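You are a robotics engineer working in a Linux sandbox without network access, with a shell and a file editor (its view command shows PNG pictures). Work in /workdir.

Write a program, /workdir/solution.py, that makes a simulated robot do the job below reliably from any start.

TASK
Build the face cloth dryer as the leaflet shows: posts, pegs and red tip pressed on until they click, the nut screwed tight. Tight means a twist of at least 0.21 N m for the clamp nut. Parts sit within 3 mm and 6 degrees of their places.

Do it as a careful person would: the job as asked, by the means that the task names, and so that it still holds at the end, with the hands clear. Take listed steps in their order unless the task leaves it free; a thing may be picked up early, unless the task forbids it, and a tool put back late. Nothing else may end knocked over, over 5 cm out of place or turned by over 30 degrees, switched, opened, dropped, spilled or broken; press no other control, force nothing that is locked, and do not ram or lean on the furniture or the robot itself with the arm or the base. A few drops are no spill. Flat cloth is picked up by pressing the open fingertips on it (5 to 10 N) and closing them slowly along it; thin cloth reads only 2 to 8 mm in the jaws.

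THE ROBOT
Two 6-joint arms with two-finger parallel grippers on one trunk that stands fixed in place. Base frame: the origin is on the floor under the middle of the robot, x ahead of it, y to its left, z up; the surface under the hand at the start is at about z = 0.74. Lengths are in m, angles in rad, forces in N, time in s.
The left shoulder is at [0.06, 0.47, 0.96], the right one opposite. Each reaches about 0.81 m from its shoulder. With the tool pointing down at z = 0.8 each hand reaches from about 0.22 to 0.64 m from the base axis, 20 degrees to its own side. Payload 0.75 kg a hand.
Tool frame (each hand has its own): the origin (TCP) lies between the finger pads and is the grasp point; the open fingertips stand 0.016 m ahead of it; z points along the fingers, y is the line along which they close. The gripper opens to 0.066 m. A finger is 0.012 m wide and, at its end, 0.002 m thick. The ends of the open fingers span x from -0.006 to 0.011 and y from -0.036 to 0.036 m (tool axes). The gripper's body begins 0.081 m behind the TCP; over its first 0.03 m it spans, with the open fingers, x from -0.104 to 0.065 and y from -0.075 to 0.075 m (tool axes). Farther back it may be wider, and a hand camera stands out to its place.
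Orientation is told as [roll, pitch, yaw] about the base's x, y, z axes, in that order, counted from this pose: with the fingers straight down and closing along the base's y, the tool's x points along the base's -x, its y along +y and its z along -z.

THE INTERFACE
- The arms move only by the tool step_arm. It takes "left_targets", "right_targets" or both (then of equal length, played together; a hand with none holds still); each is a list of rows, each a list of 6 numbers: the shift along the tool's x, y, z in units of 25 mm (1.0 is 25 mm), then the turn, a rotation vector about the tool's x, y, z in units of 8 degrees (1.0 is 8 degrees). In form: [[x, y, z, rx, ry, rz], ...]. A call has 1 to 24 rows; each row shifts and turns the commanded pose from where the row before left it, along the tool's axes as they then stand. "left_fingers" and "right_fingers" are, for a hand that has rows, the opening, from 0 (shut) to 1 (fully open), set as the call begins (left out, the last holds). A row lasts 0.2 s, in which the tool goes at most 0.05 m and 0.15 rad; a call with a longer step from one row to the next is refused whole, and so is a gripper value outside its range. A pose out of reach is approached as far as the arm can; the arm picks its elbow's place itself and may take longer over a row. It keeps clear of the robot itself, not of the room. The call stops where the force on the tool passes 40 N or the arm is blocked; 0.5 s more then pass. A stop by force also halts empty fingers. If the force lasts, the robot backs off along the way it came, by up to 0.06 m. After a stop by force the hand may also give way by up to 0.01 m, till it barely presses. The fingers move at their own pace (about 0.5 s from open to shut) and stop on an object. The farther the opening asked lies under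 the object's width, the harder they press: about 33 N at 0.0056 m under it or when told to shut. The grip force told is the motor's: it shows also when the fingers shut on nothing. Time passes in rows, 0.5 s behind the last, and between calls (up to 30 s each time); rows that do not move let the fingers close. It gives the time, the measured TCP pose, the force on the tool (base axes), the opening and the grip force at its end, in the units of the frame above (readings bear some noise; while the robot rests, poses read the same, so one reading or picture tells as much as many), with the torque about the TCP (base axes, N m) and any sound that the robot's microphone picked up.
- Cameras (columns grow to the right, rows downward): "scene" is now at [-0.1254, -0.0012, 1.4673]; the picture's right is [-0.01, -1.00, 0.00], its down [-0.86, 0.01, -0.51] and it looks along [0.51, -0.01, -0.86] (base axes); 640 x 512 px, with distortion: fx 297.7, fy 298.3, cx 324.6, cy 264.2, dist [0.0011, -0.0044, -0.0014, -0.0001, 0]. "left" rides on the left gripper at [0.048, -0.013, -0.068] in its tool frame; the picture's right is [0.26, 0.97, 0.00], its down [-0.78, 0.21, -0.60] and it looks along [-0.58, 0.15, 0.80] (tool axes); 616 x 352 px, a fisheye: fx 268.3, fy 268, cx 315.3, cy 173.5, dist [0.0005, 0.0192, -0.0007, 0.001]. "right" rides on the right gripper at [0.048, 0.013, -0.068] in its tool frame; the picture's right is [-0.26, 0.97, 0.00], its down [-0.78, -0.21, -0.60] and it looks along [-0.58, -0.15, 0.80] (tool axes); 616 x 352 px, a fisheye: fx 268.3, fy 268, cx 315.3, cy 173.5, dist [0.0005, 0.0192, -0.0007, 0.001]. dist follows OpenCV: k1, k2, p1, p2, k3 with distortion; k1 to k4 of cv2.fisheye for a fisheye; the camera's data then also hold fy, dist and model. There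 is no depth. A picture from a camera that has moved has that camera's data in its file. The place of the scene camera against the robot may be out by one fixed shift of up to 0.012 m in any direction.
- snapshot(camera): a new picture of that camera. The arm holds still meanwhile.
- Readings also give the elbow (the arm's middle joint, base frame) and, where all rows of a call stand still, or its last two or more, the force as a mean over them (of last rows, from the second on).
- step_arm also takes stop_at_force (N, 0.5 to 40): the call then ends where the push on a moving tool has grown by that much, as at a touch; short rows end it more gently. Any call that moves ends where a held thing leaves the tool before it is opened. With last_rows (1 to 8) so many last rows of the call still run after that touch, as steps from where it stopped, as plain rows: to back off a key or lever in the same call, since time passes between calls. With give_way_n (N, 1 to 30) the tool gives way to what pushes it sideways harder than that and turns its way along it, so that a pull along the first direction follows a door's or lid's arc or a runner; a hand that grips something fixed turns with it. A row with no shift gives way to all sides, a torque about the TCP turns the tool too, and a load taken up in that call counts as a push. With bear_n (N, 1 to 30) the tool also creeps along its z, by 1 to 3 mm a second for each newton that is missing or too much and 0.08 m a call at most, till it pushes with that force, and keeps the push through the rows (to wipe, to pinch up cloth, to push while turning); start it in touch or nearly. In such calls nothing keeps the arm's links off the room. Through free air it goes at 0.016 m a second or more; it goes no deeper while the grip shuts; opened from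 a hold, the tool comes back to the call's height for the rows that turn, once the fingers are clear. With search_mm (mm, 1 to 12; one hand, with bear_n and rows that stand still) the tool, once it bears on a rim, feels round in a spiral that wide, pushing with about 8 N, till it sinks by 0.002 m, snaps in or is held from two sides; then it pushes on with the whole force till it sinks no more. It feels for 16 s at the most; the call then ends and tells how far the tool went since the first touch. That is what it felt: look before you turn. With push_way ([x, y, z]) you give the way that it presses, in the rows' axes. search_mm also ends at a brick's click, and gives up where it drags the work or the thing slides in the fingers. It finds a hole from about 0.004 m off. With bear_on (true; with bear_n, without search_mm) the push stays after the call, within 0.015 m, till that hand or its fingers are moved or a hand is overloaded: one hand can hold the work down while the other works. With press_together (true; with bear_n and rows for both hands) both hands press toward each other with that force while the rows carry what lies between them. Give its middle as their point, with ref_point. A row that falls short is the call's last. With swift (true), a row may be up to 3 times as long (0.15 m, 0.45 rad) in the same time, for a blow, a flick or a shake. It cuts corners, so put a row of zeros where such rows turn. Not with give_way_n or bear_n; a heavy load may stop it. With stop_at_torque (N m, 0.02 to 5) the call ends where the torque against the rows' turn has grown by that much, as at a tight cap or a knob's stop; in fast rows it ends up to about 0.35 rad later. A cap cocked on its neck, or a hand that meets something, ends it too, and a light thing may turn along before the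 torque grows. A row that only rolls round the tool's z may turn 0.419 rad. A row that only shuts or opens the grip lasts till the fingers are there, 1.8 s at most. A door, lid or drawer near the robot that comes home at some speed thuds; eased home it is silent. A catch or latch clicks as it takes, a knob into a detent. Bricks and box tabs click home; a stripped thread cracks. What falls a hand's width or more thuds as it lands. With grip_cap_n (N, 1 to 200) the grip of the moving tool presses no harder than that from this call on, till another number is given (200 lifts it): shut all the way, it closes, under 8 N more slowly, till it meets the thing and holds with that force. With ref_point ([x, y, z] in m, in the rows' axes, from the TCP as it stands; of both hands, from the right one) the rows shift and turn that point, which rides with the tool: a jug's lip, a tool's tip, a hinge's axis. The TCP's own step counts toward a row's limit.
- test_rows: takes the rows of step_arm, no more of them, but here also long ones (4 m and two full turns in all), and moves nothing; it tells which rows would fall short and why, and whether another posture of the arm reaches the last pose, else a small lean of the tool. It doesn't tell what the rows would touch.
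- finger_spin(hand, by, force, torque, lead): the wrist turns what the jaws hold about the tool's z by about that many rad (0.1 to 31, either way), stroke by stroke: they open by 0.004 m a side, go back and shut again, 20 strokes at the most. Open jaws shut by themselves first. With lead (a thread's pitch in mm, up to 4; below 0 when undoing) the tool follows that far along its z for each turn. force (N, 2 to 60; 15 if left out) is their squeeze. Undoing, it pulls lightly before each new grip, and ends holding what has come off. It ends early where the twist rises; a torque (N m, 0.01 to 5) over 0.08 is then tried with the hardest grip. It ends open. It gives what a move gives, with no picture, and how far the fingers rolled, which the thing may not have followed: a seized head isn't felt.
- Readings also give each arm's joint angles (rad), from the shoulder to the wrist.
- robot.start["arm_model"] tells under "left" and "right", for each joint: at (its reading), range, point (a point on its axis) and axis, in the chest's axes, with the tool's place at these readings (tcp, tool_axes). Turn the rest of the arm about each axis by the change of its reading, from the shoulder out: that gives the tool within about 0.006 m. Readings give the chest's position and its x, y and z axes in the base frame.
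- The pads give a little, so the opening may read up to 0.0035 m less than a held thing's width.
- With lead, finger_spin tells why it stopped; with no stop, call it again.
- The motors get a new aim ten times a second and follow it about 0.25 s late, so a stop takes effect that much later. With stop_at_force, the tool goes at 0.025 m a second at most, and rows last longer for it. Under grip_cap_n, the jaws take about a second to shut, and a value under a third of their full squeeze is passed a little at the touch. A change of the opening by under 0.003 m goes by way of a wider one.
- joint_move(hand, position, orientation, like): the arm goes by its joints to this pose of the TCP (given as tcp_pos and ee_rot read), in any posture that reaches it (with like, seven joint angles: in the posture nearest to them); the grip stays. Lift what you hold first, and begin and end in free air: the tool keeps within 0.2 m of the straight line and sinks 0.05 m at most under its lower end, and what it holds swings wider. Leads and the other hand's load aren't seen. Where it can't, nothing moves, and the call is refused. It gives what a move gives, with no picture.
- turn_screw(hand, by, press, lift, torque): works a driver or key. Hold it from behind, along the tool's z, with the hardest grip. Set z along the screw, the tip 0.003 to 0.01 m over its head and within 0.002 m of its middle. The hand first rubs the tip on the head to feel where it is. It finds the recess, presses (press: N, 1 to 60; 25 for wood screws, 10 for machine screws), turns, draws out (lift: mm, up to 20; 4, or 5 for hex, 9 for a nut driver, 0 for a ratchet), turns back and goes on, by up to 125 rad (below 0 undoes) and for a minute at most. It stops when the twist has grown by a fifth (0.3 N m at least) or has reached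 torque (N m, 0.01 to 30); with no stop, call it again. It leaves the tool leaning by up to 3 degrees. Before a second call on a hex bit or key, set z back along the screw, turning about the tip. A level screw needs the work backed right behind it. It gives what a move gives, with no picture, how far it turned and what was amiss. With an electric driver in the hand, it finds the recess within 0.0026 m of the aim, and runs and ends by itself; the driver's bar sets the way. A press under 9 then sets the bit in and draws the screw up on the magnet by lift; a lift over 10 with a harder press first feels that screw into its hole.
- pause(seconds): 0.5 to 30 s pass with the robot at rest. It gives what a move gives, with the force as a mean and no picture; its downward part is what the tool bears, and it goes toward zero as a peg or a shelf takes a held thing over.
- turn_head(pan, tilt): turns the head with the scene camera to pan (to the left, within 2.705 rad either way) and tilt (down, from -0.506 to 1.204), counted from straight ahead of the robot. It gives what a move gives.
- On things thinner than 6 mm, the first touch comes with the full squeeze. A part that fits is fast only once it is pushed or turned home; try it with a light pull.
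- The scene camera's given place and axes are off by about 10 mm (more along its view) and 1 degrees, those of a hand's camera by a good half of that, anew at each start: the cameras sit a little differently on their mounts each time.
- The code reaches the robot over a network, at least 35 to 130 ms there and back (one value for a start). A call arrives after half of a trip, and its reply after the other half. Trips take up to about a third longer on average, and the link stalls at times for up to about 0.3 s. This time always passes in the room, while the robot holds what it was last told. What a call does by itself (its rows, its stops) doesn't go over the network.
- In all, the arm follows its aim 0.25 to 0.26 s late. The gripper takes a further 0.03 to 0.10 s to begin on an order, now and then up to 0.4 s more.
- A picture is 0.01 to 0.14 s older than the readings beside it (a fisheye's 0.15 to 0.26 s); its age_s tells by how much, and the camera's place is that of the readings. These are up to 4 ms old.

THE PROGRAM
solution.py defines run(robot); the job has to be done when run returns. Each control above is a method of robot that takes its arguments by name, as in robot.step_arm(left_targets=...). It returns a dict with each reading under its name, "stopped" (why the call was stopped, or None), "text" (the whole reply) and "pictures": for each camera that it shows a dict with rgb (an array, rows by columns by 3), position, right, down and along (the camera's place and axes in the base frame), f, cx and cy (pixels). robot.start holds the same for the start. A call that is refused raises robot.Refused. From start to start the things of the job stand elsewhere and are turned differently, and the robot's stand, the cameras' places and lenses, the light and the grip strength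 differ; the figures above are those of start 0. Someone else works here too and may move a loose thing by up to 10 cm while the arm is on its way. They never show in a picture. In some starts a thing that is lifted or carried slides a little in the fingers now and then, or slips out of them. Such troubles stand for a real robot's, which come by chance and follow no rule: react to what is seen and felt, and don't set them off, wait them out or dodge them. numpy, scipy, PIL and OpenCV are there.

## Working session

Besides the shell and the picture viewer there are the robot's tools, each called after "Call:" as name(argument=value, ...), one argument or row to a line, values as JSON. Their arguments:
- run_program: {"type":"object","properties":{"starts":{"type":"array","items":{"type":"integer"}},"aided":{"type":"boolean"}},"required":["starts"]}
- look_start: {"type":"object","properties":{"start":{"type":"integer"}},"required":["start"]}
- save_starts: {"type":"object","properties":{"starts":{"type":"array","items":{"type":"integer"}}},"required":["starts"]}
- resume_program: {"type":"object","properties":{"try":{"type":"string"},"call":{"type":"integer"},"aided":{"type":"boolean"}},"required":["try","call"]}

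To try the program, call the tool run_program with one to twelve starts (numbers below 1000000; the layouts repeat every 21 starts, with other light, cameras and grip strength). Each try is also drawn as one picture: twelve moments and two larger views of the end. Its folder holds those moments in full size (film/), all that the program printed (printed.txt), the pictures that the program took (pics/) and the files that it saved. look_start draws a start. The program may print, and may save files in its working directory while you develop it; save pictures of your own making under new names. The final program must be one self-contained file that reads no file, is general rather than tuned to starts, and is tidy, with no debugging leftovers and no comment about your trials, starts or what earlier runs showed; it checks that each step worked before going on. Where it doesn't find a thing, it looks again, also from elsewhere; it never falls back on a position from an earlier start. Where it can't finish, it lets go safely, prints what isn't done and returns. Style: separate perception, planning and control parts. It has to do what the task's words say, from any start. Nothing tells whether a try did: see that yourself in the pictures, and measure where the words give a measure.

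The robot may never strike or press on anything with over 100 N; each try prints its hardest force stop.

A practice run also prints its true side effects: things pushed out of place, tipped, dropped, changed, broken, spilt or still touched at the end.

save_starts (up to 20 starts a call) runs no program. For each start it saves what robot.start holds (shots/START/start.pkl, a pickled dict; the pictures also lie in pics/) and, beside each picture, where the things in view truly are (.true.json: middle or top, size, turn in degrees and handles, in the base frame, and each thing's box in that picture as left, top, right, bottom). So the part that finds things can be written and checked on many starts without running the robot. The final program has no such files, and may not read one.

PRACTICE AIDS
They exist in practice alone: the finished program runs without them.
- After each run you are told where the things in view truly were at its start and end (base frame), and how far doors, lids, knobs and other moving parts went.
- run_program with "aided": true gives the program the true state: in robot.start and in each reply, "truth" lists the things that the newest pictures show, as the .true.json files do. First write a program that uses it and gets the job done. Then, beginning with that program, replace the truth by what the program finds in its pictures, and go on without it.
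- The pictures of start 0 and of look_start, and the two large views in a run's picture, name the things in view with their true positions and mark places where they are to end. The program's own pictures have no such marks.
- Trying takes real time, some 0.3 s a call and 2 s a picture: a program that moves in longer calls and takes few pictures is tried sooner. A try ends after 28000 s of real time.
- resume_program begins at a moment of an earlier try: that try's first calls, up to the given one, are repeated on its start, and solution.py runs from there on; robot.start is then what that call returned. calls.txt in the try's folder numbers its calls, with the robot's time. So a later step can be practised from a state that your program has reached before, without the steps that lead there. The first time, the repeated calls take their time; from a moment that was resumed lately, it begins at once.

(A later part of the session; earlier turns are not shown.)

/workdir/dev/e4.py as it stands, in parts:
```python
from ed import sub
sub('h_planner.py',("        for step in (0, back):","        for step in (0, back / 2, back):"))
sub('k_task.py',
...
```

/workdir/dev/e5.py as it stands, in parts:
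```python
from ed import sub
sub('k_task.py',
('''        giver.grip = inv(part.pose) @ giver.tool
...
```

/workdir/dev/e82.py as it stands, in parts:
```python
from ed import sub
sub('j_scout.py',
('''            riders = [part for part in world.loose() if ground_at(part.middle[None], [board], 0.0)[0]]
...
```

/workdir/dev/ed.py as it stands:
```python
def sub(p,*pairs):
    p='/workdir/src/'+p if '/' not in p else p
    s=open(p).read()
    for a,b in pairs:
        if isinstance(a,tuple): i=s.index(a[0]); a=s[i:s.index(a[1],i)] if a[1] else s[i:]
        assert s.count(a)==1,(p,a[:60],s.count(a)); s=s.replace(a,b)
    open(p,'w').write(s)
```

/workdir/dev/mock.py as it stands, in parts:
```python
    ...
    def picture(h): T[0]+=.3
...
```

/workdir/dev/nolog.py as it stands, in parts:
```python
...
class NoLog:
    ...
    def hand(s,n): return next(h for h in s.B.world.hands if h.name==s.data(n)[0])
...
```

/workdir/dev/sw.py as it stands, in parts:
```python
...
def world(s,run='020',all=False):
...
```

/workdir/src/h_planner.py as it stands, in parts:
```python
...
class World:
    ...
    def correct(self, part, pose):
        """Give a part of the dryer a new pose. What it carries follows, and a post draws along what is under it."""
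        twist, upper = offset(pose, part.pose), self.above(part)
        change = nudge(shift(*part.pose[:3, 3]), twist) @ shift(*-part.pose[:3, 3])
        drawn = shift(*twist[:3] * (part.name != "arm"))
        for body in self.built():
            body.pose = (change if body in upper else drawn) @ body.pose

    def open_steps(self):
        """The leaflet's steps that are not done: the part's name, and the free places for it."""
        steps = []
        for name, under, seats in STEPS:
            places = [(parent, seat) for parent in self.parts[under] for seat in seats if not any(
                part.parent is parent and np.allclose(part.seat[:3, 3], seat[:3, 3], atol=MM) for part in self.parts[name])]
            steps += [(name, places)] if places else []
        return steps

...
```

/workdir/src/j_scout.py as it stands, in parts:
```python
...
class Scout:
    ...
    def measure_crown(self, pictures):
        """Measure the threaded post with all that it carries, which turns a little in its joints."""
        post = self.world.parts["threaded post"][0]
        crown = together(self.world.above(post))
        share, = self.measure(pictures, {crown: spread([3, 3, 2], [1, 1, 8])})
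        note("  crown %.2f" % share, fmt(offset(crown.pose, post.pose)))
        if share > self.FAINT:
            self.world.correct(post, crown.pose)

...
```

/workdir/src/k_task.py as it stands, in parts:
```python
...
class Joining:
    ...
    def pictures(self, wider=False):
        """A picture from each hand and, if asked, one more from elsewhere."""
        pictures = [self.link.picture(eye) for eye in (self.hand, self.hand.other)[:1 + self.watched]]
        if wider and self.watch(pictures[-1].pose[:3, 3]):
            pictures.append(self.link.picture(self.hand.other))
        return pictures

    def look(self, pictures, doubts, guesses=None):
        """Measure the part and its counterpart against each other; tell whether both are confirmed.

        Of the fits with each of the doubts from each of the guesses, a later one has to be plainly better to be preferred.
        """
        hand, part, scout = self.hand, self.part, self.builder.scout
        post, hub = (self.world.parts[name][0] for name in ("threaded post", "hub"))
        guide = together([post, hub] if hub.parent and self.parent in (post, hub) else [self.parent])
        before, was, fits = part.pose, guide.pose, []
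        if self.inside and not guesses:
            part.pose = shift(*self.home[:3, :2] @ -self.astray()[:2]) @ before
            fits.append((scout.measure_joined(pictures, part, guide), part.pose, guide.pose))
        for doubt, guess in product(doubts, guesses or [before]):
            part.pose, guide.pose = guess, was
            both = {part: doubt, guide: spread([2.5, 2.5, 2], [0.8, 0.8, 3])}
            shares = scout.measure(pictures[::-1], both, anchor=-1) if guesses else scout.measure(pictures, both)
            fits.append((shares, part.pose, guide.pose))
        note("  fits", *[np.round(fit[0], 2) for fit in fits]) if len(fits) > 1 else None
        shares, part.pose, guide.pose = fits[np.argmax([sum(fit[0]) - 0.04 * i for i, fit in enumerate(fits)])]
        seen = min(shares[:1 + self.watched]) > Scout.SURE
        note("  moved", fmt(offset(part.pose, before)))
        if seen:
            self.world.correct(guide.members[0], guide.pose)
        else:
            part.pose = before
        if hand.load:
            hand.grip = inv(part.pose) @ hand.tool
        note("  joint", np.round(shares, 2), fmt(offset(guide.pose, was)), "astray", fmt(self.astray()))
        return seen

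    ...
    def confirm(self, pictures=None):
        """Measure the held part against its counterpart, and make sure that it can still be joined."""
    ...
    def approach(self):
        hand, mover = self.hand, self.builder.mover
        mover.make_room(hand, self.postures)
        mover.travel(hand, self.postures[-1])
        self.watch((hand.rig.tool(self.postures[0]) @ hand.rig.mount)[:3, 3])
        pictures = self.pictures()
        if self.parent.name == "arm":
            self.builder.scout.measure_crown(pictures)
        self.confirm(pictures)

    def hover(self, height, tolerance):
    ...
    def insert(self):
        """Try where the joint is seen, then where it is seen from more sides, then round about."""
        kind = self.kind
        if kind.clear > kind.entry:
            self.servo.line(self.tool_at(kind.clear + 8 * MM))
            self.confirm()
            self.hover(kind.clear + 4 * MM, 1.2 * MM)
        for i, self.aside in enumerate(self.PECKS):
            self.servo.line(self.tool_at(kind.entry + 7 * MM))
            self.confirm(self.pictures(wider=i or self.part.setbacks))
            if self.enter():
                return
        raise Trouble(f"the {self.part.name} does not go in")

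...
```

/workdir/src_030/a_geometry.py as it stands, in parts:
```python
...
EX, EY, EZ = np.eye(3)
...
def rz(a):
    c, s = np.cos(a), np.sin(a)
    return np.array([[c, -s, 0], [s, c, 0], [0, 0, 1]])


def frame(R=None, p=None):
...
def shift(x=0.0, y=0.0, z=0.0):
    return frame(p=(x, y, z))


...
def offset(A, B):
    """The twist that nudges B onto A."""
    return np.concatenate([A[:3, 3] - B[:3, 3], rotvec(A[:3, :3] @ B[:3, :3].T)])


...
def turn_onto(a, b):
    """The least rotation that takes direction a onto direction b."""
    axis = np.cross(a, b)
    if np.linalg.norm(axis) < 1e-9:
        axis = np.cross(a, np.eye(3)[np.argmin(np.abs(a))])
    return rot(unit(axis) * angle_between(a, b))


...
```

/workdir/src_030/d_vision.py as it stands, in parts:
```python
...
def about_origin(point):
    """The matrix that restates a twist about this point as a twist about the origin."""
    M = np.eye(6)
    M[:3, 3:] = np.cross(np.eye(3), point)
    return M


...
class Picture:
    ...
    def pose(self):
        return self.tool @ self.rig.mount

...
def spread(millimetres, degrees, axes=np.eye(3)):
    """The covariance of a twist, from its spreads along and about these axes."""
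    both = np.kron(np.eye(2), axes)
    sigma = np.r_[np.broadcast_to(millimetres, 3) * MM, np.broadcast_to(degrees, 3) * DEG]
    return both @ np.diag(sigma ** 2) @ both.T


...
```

```bash
cd /workdir; cat src/i_control.py src/g_parts.py; cat dev/t106.py dev/nolog.py
```

```text
# ======================================================================
# Control: moving the arms and the fingers
# ======================================================================

UPRIGHT = np.diag([-1.0, 1, -1])
CAMERA_PLACE = np.array([47.55, 12.6, -67.8]) * MM


def mirror(side):
    """The signs that turn the joint readings of an arm into its chain's angles."""
    return np.array([-1, 1, 1, -1, 1, -1]) if side == "left" else np.ones(6)


def tool_read(reading, side):
    turn = Rotation.from_euler("xyz", reading[side + "_ee_rot"]).as_matrix()
    return frame(turn @ UPRIGHT, reading[side + "_tcp_pos"])


def make_hands(start):
    hands = []
    for side, sign in (("left", -1), ("right", 1)):
        chain = Chain(np.add(start["chest position"], start["arm_model"][side]["point"][1]))
        mount = inv(tool_read(start, side)) @ camera_frame(start["pictures"][side])
        mount[:3, 3] = CAMERA_PLACE * [1, sign, 1]
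        hands.append(Hand(side, Rig(mount, chain)))
    hands[0].other, hands[1].other = hands[1], hands[0]
    return hands


class Servo:
    """Drives one arm. Its joints are springs with friction: each stands still while its aim lies within a dead band."""

    ROW_SHIFT, ROW_TURN, ROW_ROLL = 0.044, 0.135, 0.4
    STIFFNESS = np.array([73, 250, 230, 57, 100, 6.5])
    UNSTEADINESS = np.array([1.2, 2.5, 2.5, 1.8, 1.8, 1.8]) * 1e-3
    STRAIGHT_WRIST = 0.13

    def __init__(self, link, hand):
        self.link, self.hand, self.chain = link, hand, hand.rig.chain
        self.learnt = np.zeros((2, 6))
        self.forget_aim()

    def dead_band(self, q):
        """Aim less reading, for joints that go down (first row) and up (second row); the hand's weight shifts and widens it."""
        lever = self.chain.jacobian(q, apply(self.chain.tool(q), EZ * -0.1))[2]
        half = [1.5, 1, 8, 2, 2.5, 2] + np.abs(lever) * [0, 26, 0, 20, 0, 0]
        return (lever * [0, 41, 24, 60, 50, 0] + [-half, half]) * 1e-3 + self.learnt

    def _lead(self, q, going):
        """The aim that takes each joint to q as it goes down (-1), stands (0) or goes up (1)."""
        down, up = self.dead_band(q)
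        return q + (up + down) / 2 + going * (up - down) / 2

    def forget_aim(self):
        """After a stop, the robot has set an aim of its own."""
        self.aim, self.aim_known = self._lead(self.hand.joints, 0), False

    def _jump(self, aim):
        """Set the aim by a move of the joints; False if that is refused."""
        T = self.chain.tool(aim)
        try:
            reply = self.link.call("joint_move", hand=self.hand.name, position=T[:3, 3].tolist(),
                                   orientation=Rotation.from_matrix(T[:3, :3] @ UPRIGHT).as_euler("xyz").tolist(),
                                   like=np.insert(aim * mirror(self.hand.name), 2, 0).tolist())
        except self.link.robot.Refused:
            return False
        self.aim, self.aim_known = aim, True
        if reply["stopped"]:
            self.forget_aim()
        self.link.check_loads()
        return self.aim_known

    def _step(self, rows, opening=None, **options):
        """Tell why the rows were not all played, if so."""
        side = self.hand.name
        if opening is not None:
            options[side + "_fingers"] = float(np.clip(opening / WIDE_OPEN, 0, 1))
        reply = self.link.call("step_arm", **{side + "_targets": np.asarray(rows, float).tolist()}, **options)
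        stopped = reply["stopped"] or ("out of reach" if "out of reach" in reply["text"] else None)
        if stopped:
            self.forget_aim()
        self.link.check_loads()
        return stopped

    def _play(self, aims, opening=None, **options):
        """Lead the aim through these postures in rows that are short enough; tell why it stopped, if it did."""
        if not self.aim_known:
            self._jump(self.aim)
        poses = [self.chain.tool(self.aim)]
        for start, end in zip([self.aim] + list(aims), aims):
            for count in range(int(np.abs(end - start).max() / 0.2) + 1, 200):
                way = self.chain.links(np.linspace(start, end, count + 1))[2]
                steps = np.array([offset(a, b) for a, b in zip(way[1:], way)])
                if (np.linalg.norm(steps.reshape(-1, 2, 3), axis=2) < [self.ROW_SHIFT, self.ROW_TURN]).all():
                    break
            poses += list(way[1:])
        steps = [inv(a) @ b for a, b in zip(poses, poses[1:])]
        rows = [np.r_[step[:3, 3] / 0.025, rotvec(step[:3, :3]) / (8 * DEG)] for step in steps]
        self.aim = aims[-1]
        for first in range(0, len(rows), 24):
            stopped = self._step(rows[first:first + 24], None if first else opening, **options)
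            if stopped:
                return stopped
        return None

    def _glide(self, aim, opening):
        """Lead the aim straight to a posture; by the joints while the wrist is too straight for rows."""
        start, way = self.aim, aim - self.aim
        enter, leave = np.sort((np.array([-1, 1]) * self.STRAIGHT_WRIST - start[4]) / (way[4] or 1e-9)).clip(0, 1)
        if enter == leave:
            return self._play([aim] * 2, opening)
        stopped = self._play([start + enter * way], opening) if enter or opening is not None else None
        for share in np.linspace(enter, leave, int((leave - enter) * np.abs(way).max() / 0.5) + 2)[1:]:
            if not stopped and not self._jump(start + share * way):
                stopped = self._play([start + share * way]) if self.aim_known else "a move of the joints failed"
        return stopped or (self._play([aim] * 2) if leave < 1 else None)

    def follow(self, path, opening=None):
        """Go along a path of postures through free air; tell why it stopped, if it did."""
        self.learnt *= 0.5
        for before, q in zip([self.hand.joints] + path, path):
            stopped, opening = self._glide(self._lead(q, np.sign(q - before)), opening), None
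            if stopped:
                return stopped
        return None

    def _postures(self, tools):
        postures = [self.hand.joints]
        for tool in tools:
            postures.append(self.hand.toward(tool, postures[-1]))
        return np.array(postures)

    def line(self, goal, step=0.012, opening=None, force=(0, 0, 0)):
        """Move the tool straight to a frame, perhaps bearing with a force meanwhile; tell why it stopped, if it did."""
        hand = self.hand
        twist = offset(goal, hand.tool)
        count = int(max(np.linalg.norm(twist[:3]) / step, np.linalg.norm(twist[3:]) / 0.1)) + 1
        postures = self._postures([nudge(hand.tool, twist * i / count) for i in range(1, count + 1)])
        going = np.clip(np.diff(postures, axis=0) * count / 2e-3, -1, 1)
        aims = [self._lead(q, sense) + force @ self.chain.jacobian(q, self.chain.tool(q)[:3, 3])[:3] / self.STIFFNESS
                for q, sense in zip(postures[1:], going)]
        return self._play(aims + aims[-1:], opening)

    def _correction(self, goal, tolerance, point):
        """The joints' steps toward a frame, and the miss in units of the tolerance along x, y and z of the base.

        A joint that moves brings in its own unsteadiness, so only those move that gain more than that.
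        """
        hand, weights = self.hand, 1 / np.r_[tolerance, [0.9 * DEG] * 3]
        miss = weights * np.r_[apply(goal, point) - apply(hand.tool, point), offset(goal, hand.tool)[3:]]
        effects = weights[:, None] * self.chain.jacobian(hand.joints, apply(hand.tool, point))
        moving = np.array(list(product((0, 1), repeat=6)))
        steps = np.linalg.pinv(effects * moving[:, None], rcond=3e-3) @ miss * moving
        left = ((steps @ effects.T - miss) ** 2).sum(1) + moving @ ((effects * self.UNSTEADINESS) ** 2).sum(0)
        return steps[1 + left[1:].argmin()], np.linalg.norm(miss)

    def settle(self, goal, tolerance, tries=3, point=FINGERTIP):
        """In free air, correct until a point of the tool is where the goal puts it, and learn the dead bands meanwhile."""
        for _ in range(tries):
            step, miss = self._correction(goal, tolerance, point)
            if miss < 1:
                break
            q, going = self.hand.joints + step, np.sign(step)
            aim = self._lead(q, going)
            if not self._jump(aim) and self._play([aim] * 2):
                raise Trouble(f"the {self.hand.name} hand is blocked")
            self.learnt += np.clip(q - self.hand.joints, -0.012, 0.012) * (0.45 * np.abs(going) + np.outer([-0.1, 0.1], going))

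    def touch(self, goal, tolerance, point):
        """Make a short, exact move that may end in a light touch."""
        step, _ = self._correction(goal, tolerance, point)
        return self._play([self._lead(self.hand.joints + share * step, np.sign(step)) for share in (0.5, 1, 1)])

    def press(self, point, forces, ways, tool=None):
        """Push through a point with one force after another, by aiming past a tool frame or the present one.

        Each force comes with the way in which the work may yield, and the joints' friction is made up for along that way.
        """
        q = self.hand.joints if tool is None else self._postures([tool])[1]
        effects = self.chain.jacobian(q, point)
        going = np.clip(ways @ np.linalg.pinv(effects, rcond=1e-2)[:, :3].T / 0.7, -1, 1)
        return self._play(self._lead(q, going) + forces @ effects[:3] / self.STIFFNESS)

    def relax(self):
        """Take the strain out of an arm that is held by what it grips or touches."""
        self._play([self._lead(self.hand.joints, 0)] * 2)

    def roll(self, angle, step=ROW_ROLL, **options):
        """Turn the wrist about the tool's axis; tell why it stopped, if it did."""
        if not self.aim_known:
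            self._jump(self.aim)
        count = min(int(abs(angle) / step) + 1, 23)
        self.aim = self.aim + [0, 0, 0, 0, 0, angle]
        return self._step([[0, 0, 0, 0, 0, angle / count / (8 * DEG)]] * count + [[0] * 6], **options)

    def twist(self, torque):
        """Bear on about the tool's axis; tell whether the work stands still under that torque."""
        aim = self._lead(self.hand.joints, np.eye(6)[5])
        for _ in range(5):
            self._play([aim] * 3)
            felt = -self.hand.tool[:3, 2] @ self.link.reading[self.hand.name + "_wrist_torque"]
            note("  twist %.3f" % felt, self.hand.joints[5])
            if felt > torque:
                return True
            aim = aim + np.eye(6)[5] * (1.15 * torque - felt) / self.STIFFNESS[5]
        return False

    def fingers(self, opening, **options):
        self._step(np.zeros((1, 6)), opening, **options)


class Link:
    """Passes calls to the robot and keeps the hands' state in step with its readings.

    The tool's reading is steadier than those of the joints, but has a constant bias, which the
    camera's place that comes with a picture is free of.
    """

    def __init__(self, robot, hands):
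        self.robot, self.hands, self.reading = robot, hands, robot.start
        self.clicks = 0
        self.biases = {hand: [] for hand in hands}
        for hand in hands:
            self._learn_bias(hand, robot.start["pictures"][hand.name])

    def _update(self, hand, tool):
        angles = np.delete(self.reading[hand.name + "_joint angles"], 2) * mirror(hand.name)
        exact = hand.rig.chain.nearest(tool, angles)
        hand.joints = exact if np.isfinite(exact).all() else angles
        hand.opening = self.reading[hand.name + "_opening"]
        if hand.load:
            hand.load.pose = hand.tool @ inv(hand.grip)

    def _learn_bias(self, hand, data):
        tool = camera_frame(data) @ inv(hand.rig.nominal_mount)
        self.biases[hand].append((tool_read(self.reading, hand.name) - tool)[:3, 3])
        self._update(hand, tool)

    def _listen(self, reply):
        sounds = str(reply.get("heard"))
        self.clicks += sounds.count("snap") + sounds.count("click") - sounds.count("pop")
        return reply

    def call(self, control, **arguments):
        self.reading = reply = getattr(self.robot, control)(**arguments)
        self._listen(reply)
        note("     ", control, extra(reply)) if extra(reply) else None
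        for hand in self.hands:
            self._update(hand, shift(*-np.median(self.biases[hand], 0)) @ tool_read(reply, hand.name))
        return reply

    def check_loads(self):
        for hand in self.hands:
            if hand.load and hand.opening < hand.width - 6 * MM:
                part, hand.load = hand.load, None
                part.lose()
                raise Trouble(f"the {part.name} slipped out of the {hand.name} hand")

    def picture(self, hand):
        data = self._listen(self.robot.snapshot(camera=hand.name))["pictures"][hand.name]
        self._learn_bias(hand, data)
        return Picture(data, hand.rig, hand.joints, hand.opening, hand.other.bodies())

    def scene_picture(self, rig=None):
        data = self._listen(self.robot.snapshot(camera="scene"))["pictures"]["scene"]
        arms = [body for hand in self.hands for body in hand.bodies()]
        return Picture(data, rig or Rig(camera_frame(data)), other_hands=arms)


class Mover:
    """Takes the arms through free air, round the things and round each other."""

    def __init__(self, link, world, rng):
        self.world, self.rng = world, rng
        self.servos = {hand: Servo(link, hand) for hand in world.hands}

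    def _get_clear(self, hand, obstacles):
        """Draw a hand back or up if that gives it more room."""
        tools = np.array([shift(z=up) @ hand.tool @ shift(z=-back) for up, back in ((0, 0), (0, 0.03), (0.03, 0), (0.03, 0.03), (0.07, 0))])
        postures = np.nan_to_num(hand.nearest(tools, hand.joints))
        best = np.where(np.isfinite(hand.strain(postures)), hand.room(postures, obstacles, 12 * MM), -1).argmax()
        if best:
            self.servos[hand].line(tools[best])

    def _plan(self, hand, goal, opening, obstacles, may_send_away):
        """A free path, and whether the fingers may take their opening at once."""
        remedies = [lambda: self.rest(hand.other)] * may_send_away + [lambda: self._get_clear(hand, obstacles + hand.other.bodies())]
        while True:
            present, path = hand.opening, None
            at_once = opening is not None and (opening < present or hand.room(hand.joints[None], obstacles, 0.04)[0] > 0.03)
            hand.opening = max(opening, present) if at_once else present
            if len(remedies) < 2 or hand.room(goal[None], hand.other.bodies())[0] > 15 * MM:
                for strict in (True, False):
                    path = path or find_path(hand, goal, obstacles + hand.other.bodies(), self.world.front_edge, self.rng, strict)
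            hand.opening = present
            if path:
                return path, at_once
            if not remedies:
                raise Trouble(f"there is no free way for the {hand.name} arm")
            remedies.pop(0)()

    def travel(self, hand, goal, opening=None, also_avoid=(), may_send_away=True):
        for _ in range(3):
            path, at_once = self._plan(hand, goal, opening, self.world.obstacles(hand.load) + list(also_avoid), may_send_away)
            stopped = self.servos[hand].follow(path, opening if at_once else None)
            if not stopped:
                if opening is not None and not at_once:
                    self.servos[hand].fingers(opening)
                return
        raise Trouble(f"the {hand.name} arm stopped on its way: {stopped}")

    def rest(self, hand):
        if np.abs(hand.joints - hand.rest).max() > 0.1:
            self.travel(hand, hand.rest, may_send_away=False)

    def make_room(self, hand, postures):
        """Send the other arm to rest if it is near any of these postures."""
        if hand.room(np.array(postures), hand.other.bodies()).min() < 25 * MM:
            self.rest(hand.other)


# ======================================================================
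# Planning: the parts, how they are held and where they go
# ======================================================================

def pinch(centre, closing, width, tilts, depths, lever=0.0, along=None):
    """Grasps that close on a spot, with the tool tilted about the closing line from pointing down.

    Depths tell how far the fingertips reach past the spot, in mm. The lever tells, in mm, how far a
    push along the joint's axis passes the grip; it is None where the grip is unfit for joining.
    """
    down = along if along is not None else -EZ if abs(closing[2]) < 0.5 else EX
    grasps = []
    for tilt, depth, flip in product(tilts, depths, (1, -1)):
        z, y = rot(np.multiply(closing, tilt * DEG)) @ down, np.multiply(closing, flip)
        pose = frame(np.c_[np.cross(y, z), y, z], np.multiply(centre, MM)) @ shift(*(EZ * depth * MM - FINGERTIP))
        flaw = np.inf if lever is None else lever / 30 + 0.25 * (1 + z[2])
        grasps.append((pose, width * MM, 0.5 * ramp(depth, 5, 0) ** 2, flaw))
    return grasps


def round_pinch(height, width, depths, turns=1):
    return [grasp for k in range(turns) for grasp in
            pinch((0, 0, height), rz(k * np.pi / 3 / turns) @ EY, width, (0, 10, 20, 30, 40, 50, 60), depths)]


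ALL_ROUND = range(0, 360, 15)


def leaning_pinch(centre, closing, along, width, height):
    """Weak grasps on the edges of a bar, for when the tool has to lean across it."""
    grasps = []
    for lean in np.array([-22, -12, 12, 22]) * DEG:
        across = width * np.cos(lean) + height * abs(np.sin(lean))
        grasps += [(pose, wide, 0.5 + 2 * abs(lean), flaw) for pose, wide, _, flaw in
                   pinch(centre, rot(along * lean) @ closing, across, ALL_ROUND, (0,), lever=None, along=along)]
    return grasps


def corner_pinch(centre, closing, width):
    """Shallow grasps with a corner of the fingertips, on a bar that lies on its side, for when the tool has to lean far along it."""
    return [grasp for lean, depth in ((35, -0.6), (45, -1.8), (54, -3.2)) for grasp in
            pinch(centre, closing, width, (lean, -lean, 180 + lean, 180 - lean), (depth,), lever=None, along=EY)]


def arm_grasps():
    grasps = pinch((1, 0, 5), EY, 8.6, ALL_ROUND, (1, 3.5), lever=1)
    for x in (18, 32, 46, 60, 74, 84):
        grasps += pinch((x, 0, 5), EY, 8.6, ALL_ROUND, (1, 3.5), lever=None)
        grasps += pinch((x, 0, 5), EZ, 9.9, ALL_ROUND, (1, 3), lever=x if x < 40 else None)
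    grasps += pinch((0, 0, -8), EY, 9.6, ALL_ROUND, (1, 3.5), lever=None) + pinch((0, 0, -9), EX, 11.1, ALL_ROUND, (1, 3.5), lever=None)
    grasps += pinch((94.4, 0, 16.5), EX, 6.6, ALL_ROUND, (0.5, 2.5), lever=None)
    grasps += [grasp for x in (18, 32, 48, 64, 80) for grasp in corner_pinch((x, 0, 5), EZ, 9.9)]
    return grasps + [grasp for x in (20, 48, 76) for grasp in leaning_pinch((x, 0, 5), EZ, EX, 9.9, 8.6)]


def peg_grasps():
    """The dryer leans away under a push on its arm, and so pitches a peg that is held only by the sides of its socket."""
    grasps = pinch((0, 0, 8), EY, 14.9, ALL_ROUND, (1, 4), lever=60) + pinch((7.6, 0, 8), EX, 30.3, ALL_ROUND, (1, 4), lever=3)
    for z, thick in ((-27, 9.8), (-16, 11)):
        grasps += pinch((16, 0, z), EX, thick, ALL_ROUND, (1, 4), lever=None) + corner_pinch((16, 0, z), EX, thick)
        grasps += pinch((16, 0, z), EY, 10.4, ALL_ROUND, (1, 4), lever=None)
    grasps += pinch((16, 0, 22), EX, 15, ALL_ROUND, (1, 4), lever=None) + pinch((-1, 0, 6.85), EZ, 13.7, ALL_ROUND, (1, 3), lever=None)
    return grasps + leaning_pinch((16, 0, -18), EX, EZ, 11, 10.3)


def nut_grasps():
    """Only grips along the wrist's axis can turn it."""
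    aslant = [(*grasp[:3], np.inf) for grasp in round_pinch(8.5, 31, (1.5, 4))]
    return aslant + [(pose @ shift(FINGERTIP[0]), *rest) for pose, *rest in pinch((0, 0, 8.5), EY, 31, (0,), (5,))]


def post_grasps(heights):
    return [grasp for z in heights for grasp in pinch((0, 0, z), EX, 19, range(0, 105, 15), (7,), lever=z / 15)]


class Kind:
    """A sort of part. It meets its counterpart at `entry` over its seat and is clear of it at `clear`."""

    GAP = 4.5 * MM

    def __init__(self, shape, colour, grasps, entry=0.0, clear=None, clicks=False, stands=True, spare=20, slack=2.5):
        self.shape, self.colour, self.clicks, self.stands = shape, colour, clicks, stands
        self.entry, self.clear = entry * MM, (clear or entry) * MM
        self.lift, self.slack = self.clear + spare * MM, slack * MM
        self.cloud = Cloud(np.vstack(shape.skins(max(2.5 * MM, shape.radius / 14))), 0.0)
        poses, widths, weakness, flaws = (np.array(column) for column in zip(*grasps))
        fits = self._fits(poses, widths)
        self.grips, self.widths, self.weakness, self.flaws = poses[fits], widths[fits], weakness[fits], flaws[fits]
        self.partners = {}

    def _fits(self, poses, widths):
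        """Whether the fingers can come round the part to each pose and close to that width."""
        itself = [Body("", self.shape, pose=np.eye(4))]
        fits = gripper_room(poses, widths + 2 * MM, itself) > -0.5 * MM
        for back in (0, 0.012, 0.03):
            fits[fits] = gripper_room(poses[fits] @ shift(z=-back), widths[fits] + 2 * self.GAP, itself) > 2 * MM
        return fits

    @cached_property
    def approaches(self):
        """The ways to take the part from the table: tool frames, widths, costs and the grips that they end in.

        Beside the grips themselves, the fingers may straddle a bar askew: it swings into line as they close.
        """
        ways = [(self.grips, self.widths, self.weakness, np.arange(len(self.grips)))]
        if self.shape.spine is not None:
            tips, steep = apply_each(self.grips, FINGERTIP), np.abs(self.grips[:, 1, 2])
            on_spine = apply(inv(self.shape.spine), tips)
            across = np.abs(self.grips[:, :3, 1] @ self.shape.spine[:3, 2]) < 0.1
            plain = (np.linalg.norm(on_spine[:, :2], axis=1) < 2 * MM) & across & (steep > 0.55) & (steep < 0.9)
            for angle in np.array([-52, -40, -25, 25, 40, 52]) * DEG:
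                left = np.flatnonzero(plain)
                for width in np.arange(16, 57, 4) * MM:
                    poses = np.array([shift(*tips[i]) @ frame(ry(angle), ry(angle) @ -tips[i]) @ self.grips[i] for i in left]).reshape(-1, 4, 4)
                    fits = self._fits(poses, np.full(len(left), width))
                    ways.append((poses[fits], np.full(fits.sum(), width), self.weakness[left[fits]] + 0.5 + abs(angle), left[fits]))
                    left = left[~fits]
        return [np.concatenate(column) for column in zip(*ways)]

    def flaw_of(self, grip):
        """The flaw of the listed grip that is most like this one."""
        grips = (self.shape.copies[:, None] @ self.grips).reshape(-1, 4, 4)
        apart = np.linalg.norm(apply_each(grips, FINGERTIP) - apply(grip, FINGERTIP), axis=1) / 0.03
        return self.flaws[np.argmin(apart + np.linalg.norm(grips[:, :3, :3] - grip[:3, :3], axis=(1, 2))) % len(self.grips)]


class Part(Body):
    def __init__(self, name, kind):
        super().__init__(name, kind.shape, kind.colour)
        self.kind = kind
        self.parent = self.seat = self.last_seen = self.fault = None
        self.failures = self.doubts = self.setbacks = 0

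    def lose(self):
        self.last_seen, self.pose, self.parent = self.middle, None, None


def make_parts():
    """The parts by name."""
    kinds = {
        "foot": Kind(foot_shape(), "dark", round_pinch(24, 29.2, (8,), 4)),
        "dish": Kind(dish_shape(), "teal", round_pinch(13, 39.5, (2, 4, 5.2)), 24),
        "short post": Kind(short_post_shape(), None, post_grasps((50, 75, 100)), 22, clicks=True, stands=False),
        "coupler": Kind(coupler_shape(), "teal", round_pinch(22, 26.8, (7,), 4), 16, clicks=True),
        "threaded post": Kind(threaded_post_shape(), None, post_grasps((40, 62, 84)), 16, clicks=True, stands=False),
        "hub": Kind(hub_shape(), "white", round_pinch(29, 28, (3, 6), 4), 34.4, 70.4),
        "arm": Kind(arm_shape(), "teal", arm_grasps(), 15.9, stands=False),
        "cover": Kind(cover_shape(), "white", round_pinch(10, 36.4, (2.5, 5)), 30.1, 39.4, slack=4),
        "nut": Kind(nut_shape(), "dark", nut_grasps(), 23.4, spare=13),
        "red tip": Kind(tip_shape(), "red", round_pinch(9, 17, (2, 5)), 8.6, clicks=True),
        "peg": Kind(peg_shape(), "yellow", peg_grasps(), 10.9, clicks=True, stands=False),
    }
    return {name: [Part(name, kind) for _ in range(6 if name in ("arm", "peg") else 1)] for name, kind in kinds.items()}


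# The leaflet's steps: each part, the part that it goes on, and its seats there.
STEPS = [
    ("dish", "foot", [shift(z=12 * MM)]),
    ("short post", "foot", [shift(z=14 * MM)]),
    ("coupler", "short post", [shift(z=117 * MM)]),
    ("threaded post", "coupler", [shift(z=22 * MM)]),
    ("hub", "threaded post", [shift(z=91.6 * MM)]),
    ("arm", "hub", [frame(rz(k * np.pi / 3)) @ shift(28.3 * MM, 0, 20 * MM) for k in range(6)]),
    ("cover", "threaded post", [shift(z=122.6 * MM)]),
    ("nut", "threaded post", [shift(z=138.6 * MM)]),
    ("red tip", "threaded post", [shift(z=153.6 * MM)]),
    ("peg", "arm", [shift(94.4 * MM, 0, 9.7 * MM)]),
]
exec(open('t103.py').read().split("for a in map")[0])
L=W.hands[0]; J=Joining.__new__(Joining); J.builder,J.hand,J.part,J.kind,J.world,J.parent,J.seat,J.watched,J.aside=B,L,peg,peg.kind,W,arm,STEPS[-1][2][0],True,np.zeros(2)
H0=home(); hub=W.parts['hub'][0]; T0=hub.pose; S=state(B); grip=None
for seq in [(1146,1149,1159,1164),(1170,1173,1181),(1190,),(1199,1202,1212),(1217,1220,1230),(1237,1240,1248,1253)]:
  restore(B,S)
  for a in seq:
    R.pose(a,.0125); R.pose(a+1,.066); P=[R.pic(a,.0125,1),R.pic(a+1,.066,1)]
    if grip is None: grip=inv(frame(home()[:3,:3],apply(L.tool,FINGERTIP-EZ*.002))@shift(z=-.008))@L.tool
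    L.load=peg; L.grip=grip; peg.pose=L.tool@inv(L.grip)
    if a==seq[0]: B.scout.measure_crown(P); print('crown: seat',fmt(offset(inv(H0)@home(),np.eye(4))))
    J.find(P); grip=L.grip; print(a,'astray',fmt(J.astray()),'seat',fmt(offset(inv(H0)@home(),np.eye(4))),'peg',fmt(offset(inv(H0)@peg.pose,np.eye(4))),'jit',fmt(P[1].jitter))
"""rebuilds rigs from the pictures of a run without logs"""
from harness import *
import json
class NoLog:
    def __init__(s,run,start):
        s.d=glob.glob('/workdir/runs/%s*'%run)[0]; st=pickle.load(open('/workdir/shots/%d/start.pkl'%start,'rb')); B=s.B=Builder(Fake(st)); W=B.world; core.note=lambda *a:None
        s.N=sorted(int(os.path.basename(f).split('_')[0]) for f in glob.glob(s.d+'/pics/*.png'))[3:]
        c=s.d+'/cal.pkl'
        if os.path.exists(c): restore(B,pickle.load(open(c,'rb'))); return
        d=s.data(s.N[0])[1]; B.link.call=lambda *a,**k:None; B.link.scene_picture=lambda:Picture(d,Rig(camera_frame(d))); ov=B.scout._find_furniture()
        B.scout._calibrate([s.pic(n) for n in s.N[1:17]],ov); pickle.dump(state(B),open(c,'wb'))
    def data(s,n):
        f=glob.glob('%s/pics/%03d_*.png'%(s.d,n))[0]; d=json.load(open(f[:-3]+'json')); d['rgb']=cv2.imread(f)[...,::-1].copy(); return f.split('_')[-1][:-4],d
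    def hand(s,n): return next(h for h in s.B.world.hands if h.name==s.data(n)[0])
    def pose(s,n,op):
        h=s.hand(n); T=camera_frame(s.data(n)[1])@inv(h.rig.nominal_mount); h.joints=h.postures(T[None])[0][0]; h.opening=op
        if not np.isfinite(h.joints).all(): h.joints=h.rig.chain.nearest(T,h.rest)
        h.joints=h.rig.chain.nearest(T,h.joints); return h
    def pic(s,n,op=.066,other=False):
        h=s.pose(n,op); return Picture(s.data(n)[1],h.rig,h.joints,op,h.other.bodies() if other else ())
```

```bash
cd /workdir/dev; cat ed.py; cat t103.py; cat > e83.py <<'EOF'
from ed import sub
sub('h_planner.py', ('''    def open_steps(self):''', '''    def straighten(self):
        """Set the crown upright, and its arms and pegs on their seats but for their swing."""
        post, hub = (self.parts[name][0] for name in ("threaded post", "hub"))
        self.correct(post, frame(turn_onto(post.pose[:3, 2], EZ), hub.middle) @ shift(*-hub.middle) @ post.pose)
        for part in self.parts["arm"] + self.parts["peg"]:
            if part.parent:
                seat = part.parent.pose @ part.seat
                part.pose = seat @ frame(rz(np.clip(offset(part.pose, seat)[5], -0.08, 0.08)))

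    def open_steps(self):'''))
sub('j_scout.py', ('''        post = self.world.parts["threaded post"][0]
        crown = together''', '''        self.world.straighten()
        post = self.world.parts["threaded post"][0]
        crown = together'''))
sub('k_task.py', ('''            pictures.append(self.link.picture(self.hand.other))
        return pictures
''', '''            pictures.append(self.link.picture(self.hand.other))
        if self.parent.name == "arm":
            self.builder.scout.measure_crown(pictures)
        return pictures

    def leeway(self, guide):
        """How far the counterpart may lie from where it is thought to; an arm can only swing about its tenon."""
        if guide.name != "arm":
            return spread([2.5, 2.5, 2], [0.8, 0.8, 3])
        to_middle = about_origin(guide.pose[:3, 3] - guide.middle)
        return to_middle @ spread(1.3, [0.7, 0.7, 2.5]) @ to_middle.T
'''),
('''guide: spread([2.5, 2.5, 2], [0.8, 0.8, 3])}''', '''guide: self.leeway(guide)}'''),
('''        pictures = self.pictures()
        if self.parent.name == "arm":
            self.builder.scout.measure_crown(pictures)
        self.confirm(pictures)
''', '''        self.confirm()
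'''))
EOF
python e83.py; sed -i "s/    if a==seq\[0\]: B.scout.measure_crown/    if 1: B.scout.measure_crown/" t106.py; time python t106.py 2>&1 | tail -60
```

```text
def sub(p,*pairs):
    p='/workdir/src/'+p if '/' not in p else p
    s=open(p).read()
    for a,b in pairs:
        if isinstance(a,tuple): i=s.index(a[0]); a=s[i:s.index(a[1],i)] if a[1] else s[i:]
        assert s.count(a)==1,(p,a[:60],s.count(a)); s=s.replace(a,b)
    open(p,'w').write(s)
from nolog import *
R=NoLog('030',15); B=R.B; W=B.world; print([np.round(h.rig.errors[:6]/DEG,1) for h in W.hands])
for k,(name,under,seats) in enumerate(STEPS[:-1]):
    for p,s in zip(W.parts[name],seats): p.parent=W.parts[under][0]; p.seat=s
W.foot.pose=frame(rz(-144*DEG),[.398,-.14,.74])
for name,under,seats in STEPS[:-1]:
    for p in W.parts[name]: p.pose=p.parent.pose@p.seat
arm=W.parts['arm'][5]; peg=W.parts['peg'][0]; home=lambda:arm.pose@STEPS[-1][2][0]; ims=[]; print(home()[:3,3])
for a in map(int,sys.argv[1:]):
    R.pose(a,.0125); R.pose(a+1,.066); P=[R.pic(a,.0125,1),R.pic(a+1,.066,1)]; L=W.hands[0]
    if peg.pose is None:
        peg.pose=frame(home()[:3,:3],apply(L.tool,FINGERTIP-EZ*.002))@shift(z=-.008); grip=inv(peg.pose)@L.tool
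    L.load=peg; peg.pose=L.tool@inv(grip); B.scout.measure_crown(P)
    print(a,'tool in seat',fmt(offset(inv(home())@L.tool@shift(*FINGERTIP),np.eye(4)))[:3],np.round(home()[:3,:3].T@L.tool[:3,2],2),np.round(home()[:3,:3].T@L.tool[:3,1],2))
    g=together([arm]); r=B.scout.measure(P,{peg:spread(4,8),g:spread([2.5,2.5,2],[.8,.8,3])}); W.correct(arm,g.pose); grip=inv(peg.pose)@L.tool
    print('  ',np.round(r,2),'astray',fmt(offset(inv(home())@peg.pose,np.eye(4))),'tip in peg',np.round(apply(grip,FINGERTIP)/MM,1),np.round(grip[:3,2],2),np.round(grip[:3,1],2),fmt(P[1].jitter))
    for p in P:
        c=p.project(peg.pose[None,:3,3])[0].astype(int); w=70 if p is P[1] else 150; c=np.clip(c,w,p.size-w); ims.append(draw(p,[peg,arm],320,(c[0]-w,c[1]-w,c[0]+w,c[1]+w)))
mosaic(ims,4,'/workdir/v/a.png',list(range(len(ims))))
[array([-0.2,  0. ,  0.2,  1.7,  1.7,  0.5]), array([ 0.1, -0. , -0.2,  1.5,  0.4, -7. ])]
[ 0.286 -0.09   1.014]
crown: seat [-0.3  2.6  2.7 -0.  -0.3  2.8]
1146 astray [ 5.8 -1.7 27.8  1.2  0.7 -0.3] seat [-1.3  3.6  5.8 -0.7 -1.3  3.6] peg [ 3.9  2.5 33.8  0.5 -0.5  3.3] jit [-0.2  2.   0.9 -0.2  0.5 -0.1]
crown: seat [0.7 3.2 1.3 0.2 0.6 3.5]
1149 astray [ 3.4 -0.9 18.2 -0.4 -0.9  0. ] seat [-2.1  4.5  6.7 -0.6 -1.1  4.6] peg [ 1.   4.  25.  -1.  -2.   4.6] jit [0.5 0.9 3.7 0.  0.4 0. ]
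crown: seat [ 0.1  8.4  3.6  0.2 -0.4  6.3]
1159 astray [-2.8  1.   6.9 -2.  -1.   3.8] seat [ 0.5  1.5  4.3  0.2 -0.4  3. ] peg [-2.4  2.4 11.2 -1.8 -1.5  6.8] jit [ 0.6  0.9 -0.7 -0.5  0.2  0.1]
crown: seat [ 4.2  5.   2.  -0.1 -0.   4. ]
1164 astray [-4.8 -0.6  5.8 -1.3 -2.4  3.1] seat [ 4.8  1.   4.  -0.1 -0.4  1.9] peg [-0.   0.3  9.8 -1.3 -2.8  5. ] jit [-0.6  1.6  0.   0.1  0.3 -0. ]
crown: seat [-1.9  0.3  1.2  0.3  0.3  2.1]
1170 astray [-3.5  6.5 35.2 -2.1 -2.   1.9] seat [ 0.6 -0.3  2.5  0.2 -0.2  1.7] peg [-3.2  6.  37.7 -1.8 -2.2  3.6] jit [ 0.9 -0.9  4.8 -0.1  0.2 -0.2]
crown: seat [-1.9 -1.6  0.4  0.3  0.6  1.2]
1173 astray [-2.2  1.4 20.1 -2.5 -1.6  1.4] seat [ 0.8 -0.5  2.9  0.2 -0.1  1.5] peg [-1.5  0.9 23.  -2.4 -1.7  2.9] jit [ 1.2 -0.5  4.6 -0.   0.  -0.1]
crown: seat [-1.9 -0.4 -0.   0.2  1.   1.6]
1181 astray [ 0.7  4.9 11.7 -2.6 -2.3  2.2] seat [-1.7 -2.5 -0.2  0.2  1.1  0.8] peg [-0.9  2.4 11.6 -2.4 -1.3  3. ] jit [ 0.4  0.4  4.  -0.   0.3 -0.1]
crown: seat [-0.1  0.3  2.1  0.4  0.1  2.2]
1190 astray [ 1.   1.  32.7 -4.3 -3.1  1.5] seat [ 0.   0.7  2.8  0.4 -0.   2.4] peg [ 1.   1.5 35.5 -3.9 -3.2  3.9] jit [0.2 2.3 0.7 0.  0.4 0.7]
crown: seat [-1.7  0.6  1.1  0.2  0.3  2.1]
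1199 astray [-0.6  0.5 30.5 -4.8 -1.   1.3] seat [-0.3  0.9  5.   0.3 -0.5  1.6] peg [-1.3  1.2 35.5 -4.5 -1.6  2.9] jit [ 0.2  1.3  1.8 -0.3  0.3 -0.3]
crown: seat [-1.9 -1.8 -0.1  0.4  1.   1.1]
1202 astray [ 0.6  0.1 18.2 -5.7 -3.1 -0.6] seat [-0.9  0.5  2.6  0.2  0.3  1.5] peg [-0.2  0.5 20.8 -5.5 -2.8  0.9] jit [ 1.3  1.5  1.3 -0.4  0.7 -0.6]
crown: seat [-1.8  1.1  1.4  0.2  0.1  2.7]
1212 astray [ 2.2 -1.7  4.  -5.5 -1.1  0.5] seat [-0.1 -1.2  2.4  0.2 -0.1  0.9] peg [ 2.1 -2.8  6.4 -5.3 -1.3  1.4] jit [ 0.3  1.5  1.1 -0.1  0.5 -0.5]
crown: seat [-0.7  1.1  2.5  0.2 -0.3  2.3]
1217 astray [-0.4  7.9 38.4 -5.5 -0.3  2.3] seat [-0.1 -4.1  3.1 -0.1 -0.4 -0.6] peg [-0.6  3.8 41.4 -5.7 -0.7  1.7] jit [ 1.2  1.6  2.6 -0.1  0.4 -0.4]
crown: seat [-0.8 -3.   1.3  0.   0.4 -0.4]
1220 astray [-0.8  0.7 23.4 -4.3 -1.3 -0.5] seat [-1.2 -2.7  5.  -0.1 -0.7 -0.1] peg [-2.3 -2.  28.4 -4.4 -2.1 -0.6] jit [ 0.7  1.6  2.1 -0.2  0.2 -0.2]
crown: seat [ 0.1 -1.4  2.6  0.3 -0.5  0.6]
1230 astray [ 0.1 -0.4  4.2 -5.6 -2.3 -0.4] seat [ 2.  -2.3  1.   0.9 -1.   1.6] peg [ 2.1 -2.8  5.2 -4.7 -3.4  1.2] jit [ 0.6  2.1  1.3 -0.2  1.  -0.4]
crown: seat [-1.8 -0.1  1.1  0.3  0.3  2. ]
1237 astray [-0.4 10.2 33.  -5.5 -1.4  0.7] seat [-0.9 -3.8  4.3 -0.3 -0.5  0.4] peg [-1.6  6.6 37.3 -5.8 -1.9  1.1] jit [-1.2  1.   0.4  0.8  0.1 -0. ]
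crown: seat [-3.2 -1.  -0.3  0.1  0.6  0.8]
1240 astray [ 0.  -2.  24.3 -4.5 -1.9 -2.2] seat [-2.8 -1.9 -0.1 -0.9  0.6  0.4] peg [-2.5 -3.5 24.2 -5.4 -1.3 -1.7] jit [ 0.   1.5  0.6 -0.3  0.3  0.1]
crown: seat [-2.1 -1.4  1.7  0.2  0.2  0.9]
1248 astray [ 0.4  4.9  6.9 -5.5 -1.2 -1.5] seat [-1.  -4.9  3.2  0.  -0.2 -1.1] peg [-0.5  0.  10.1 -5.5 -1.4 -2.7] jit [-1.2 -0.   1.  -0.3  0.9 -1.3]
crown: seat [-1.4 -6.8  0.9  0.5  0.4 -2.2]
1253 astray [ 1.4  4.5  7.2 -6.9 -1.4  0.9] seat [-1.2 -8.8  1.8  0.6  0.1 -3.3] peg [ 0.4 -4.4  9.  -6.3 -1.1 -2.5] jit [-1.3  0.9  0.7  0.3  0.2 -0.2]
real	0m26.354s
user	0m24.859s
sys	0m1.037s
```

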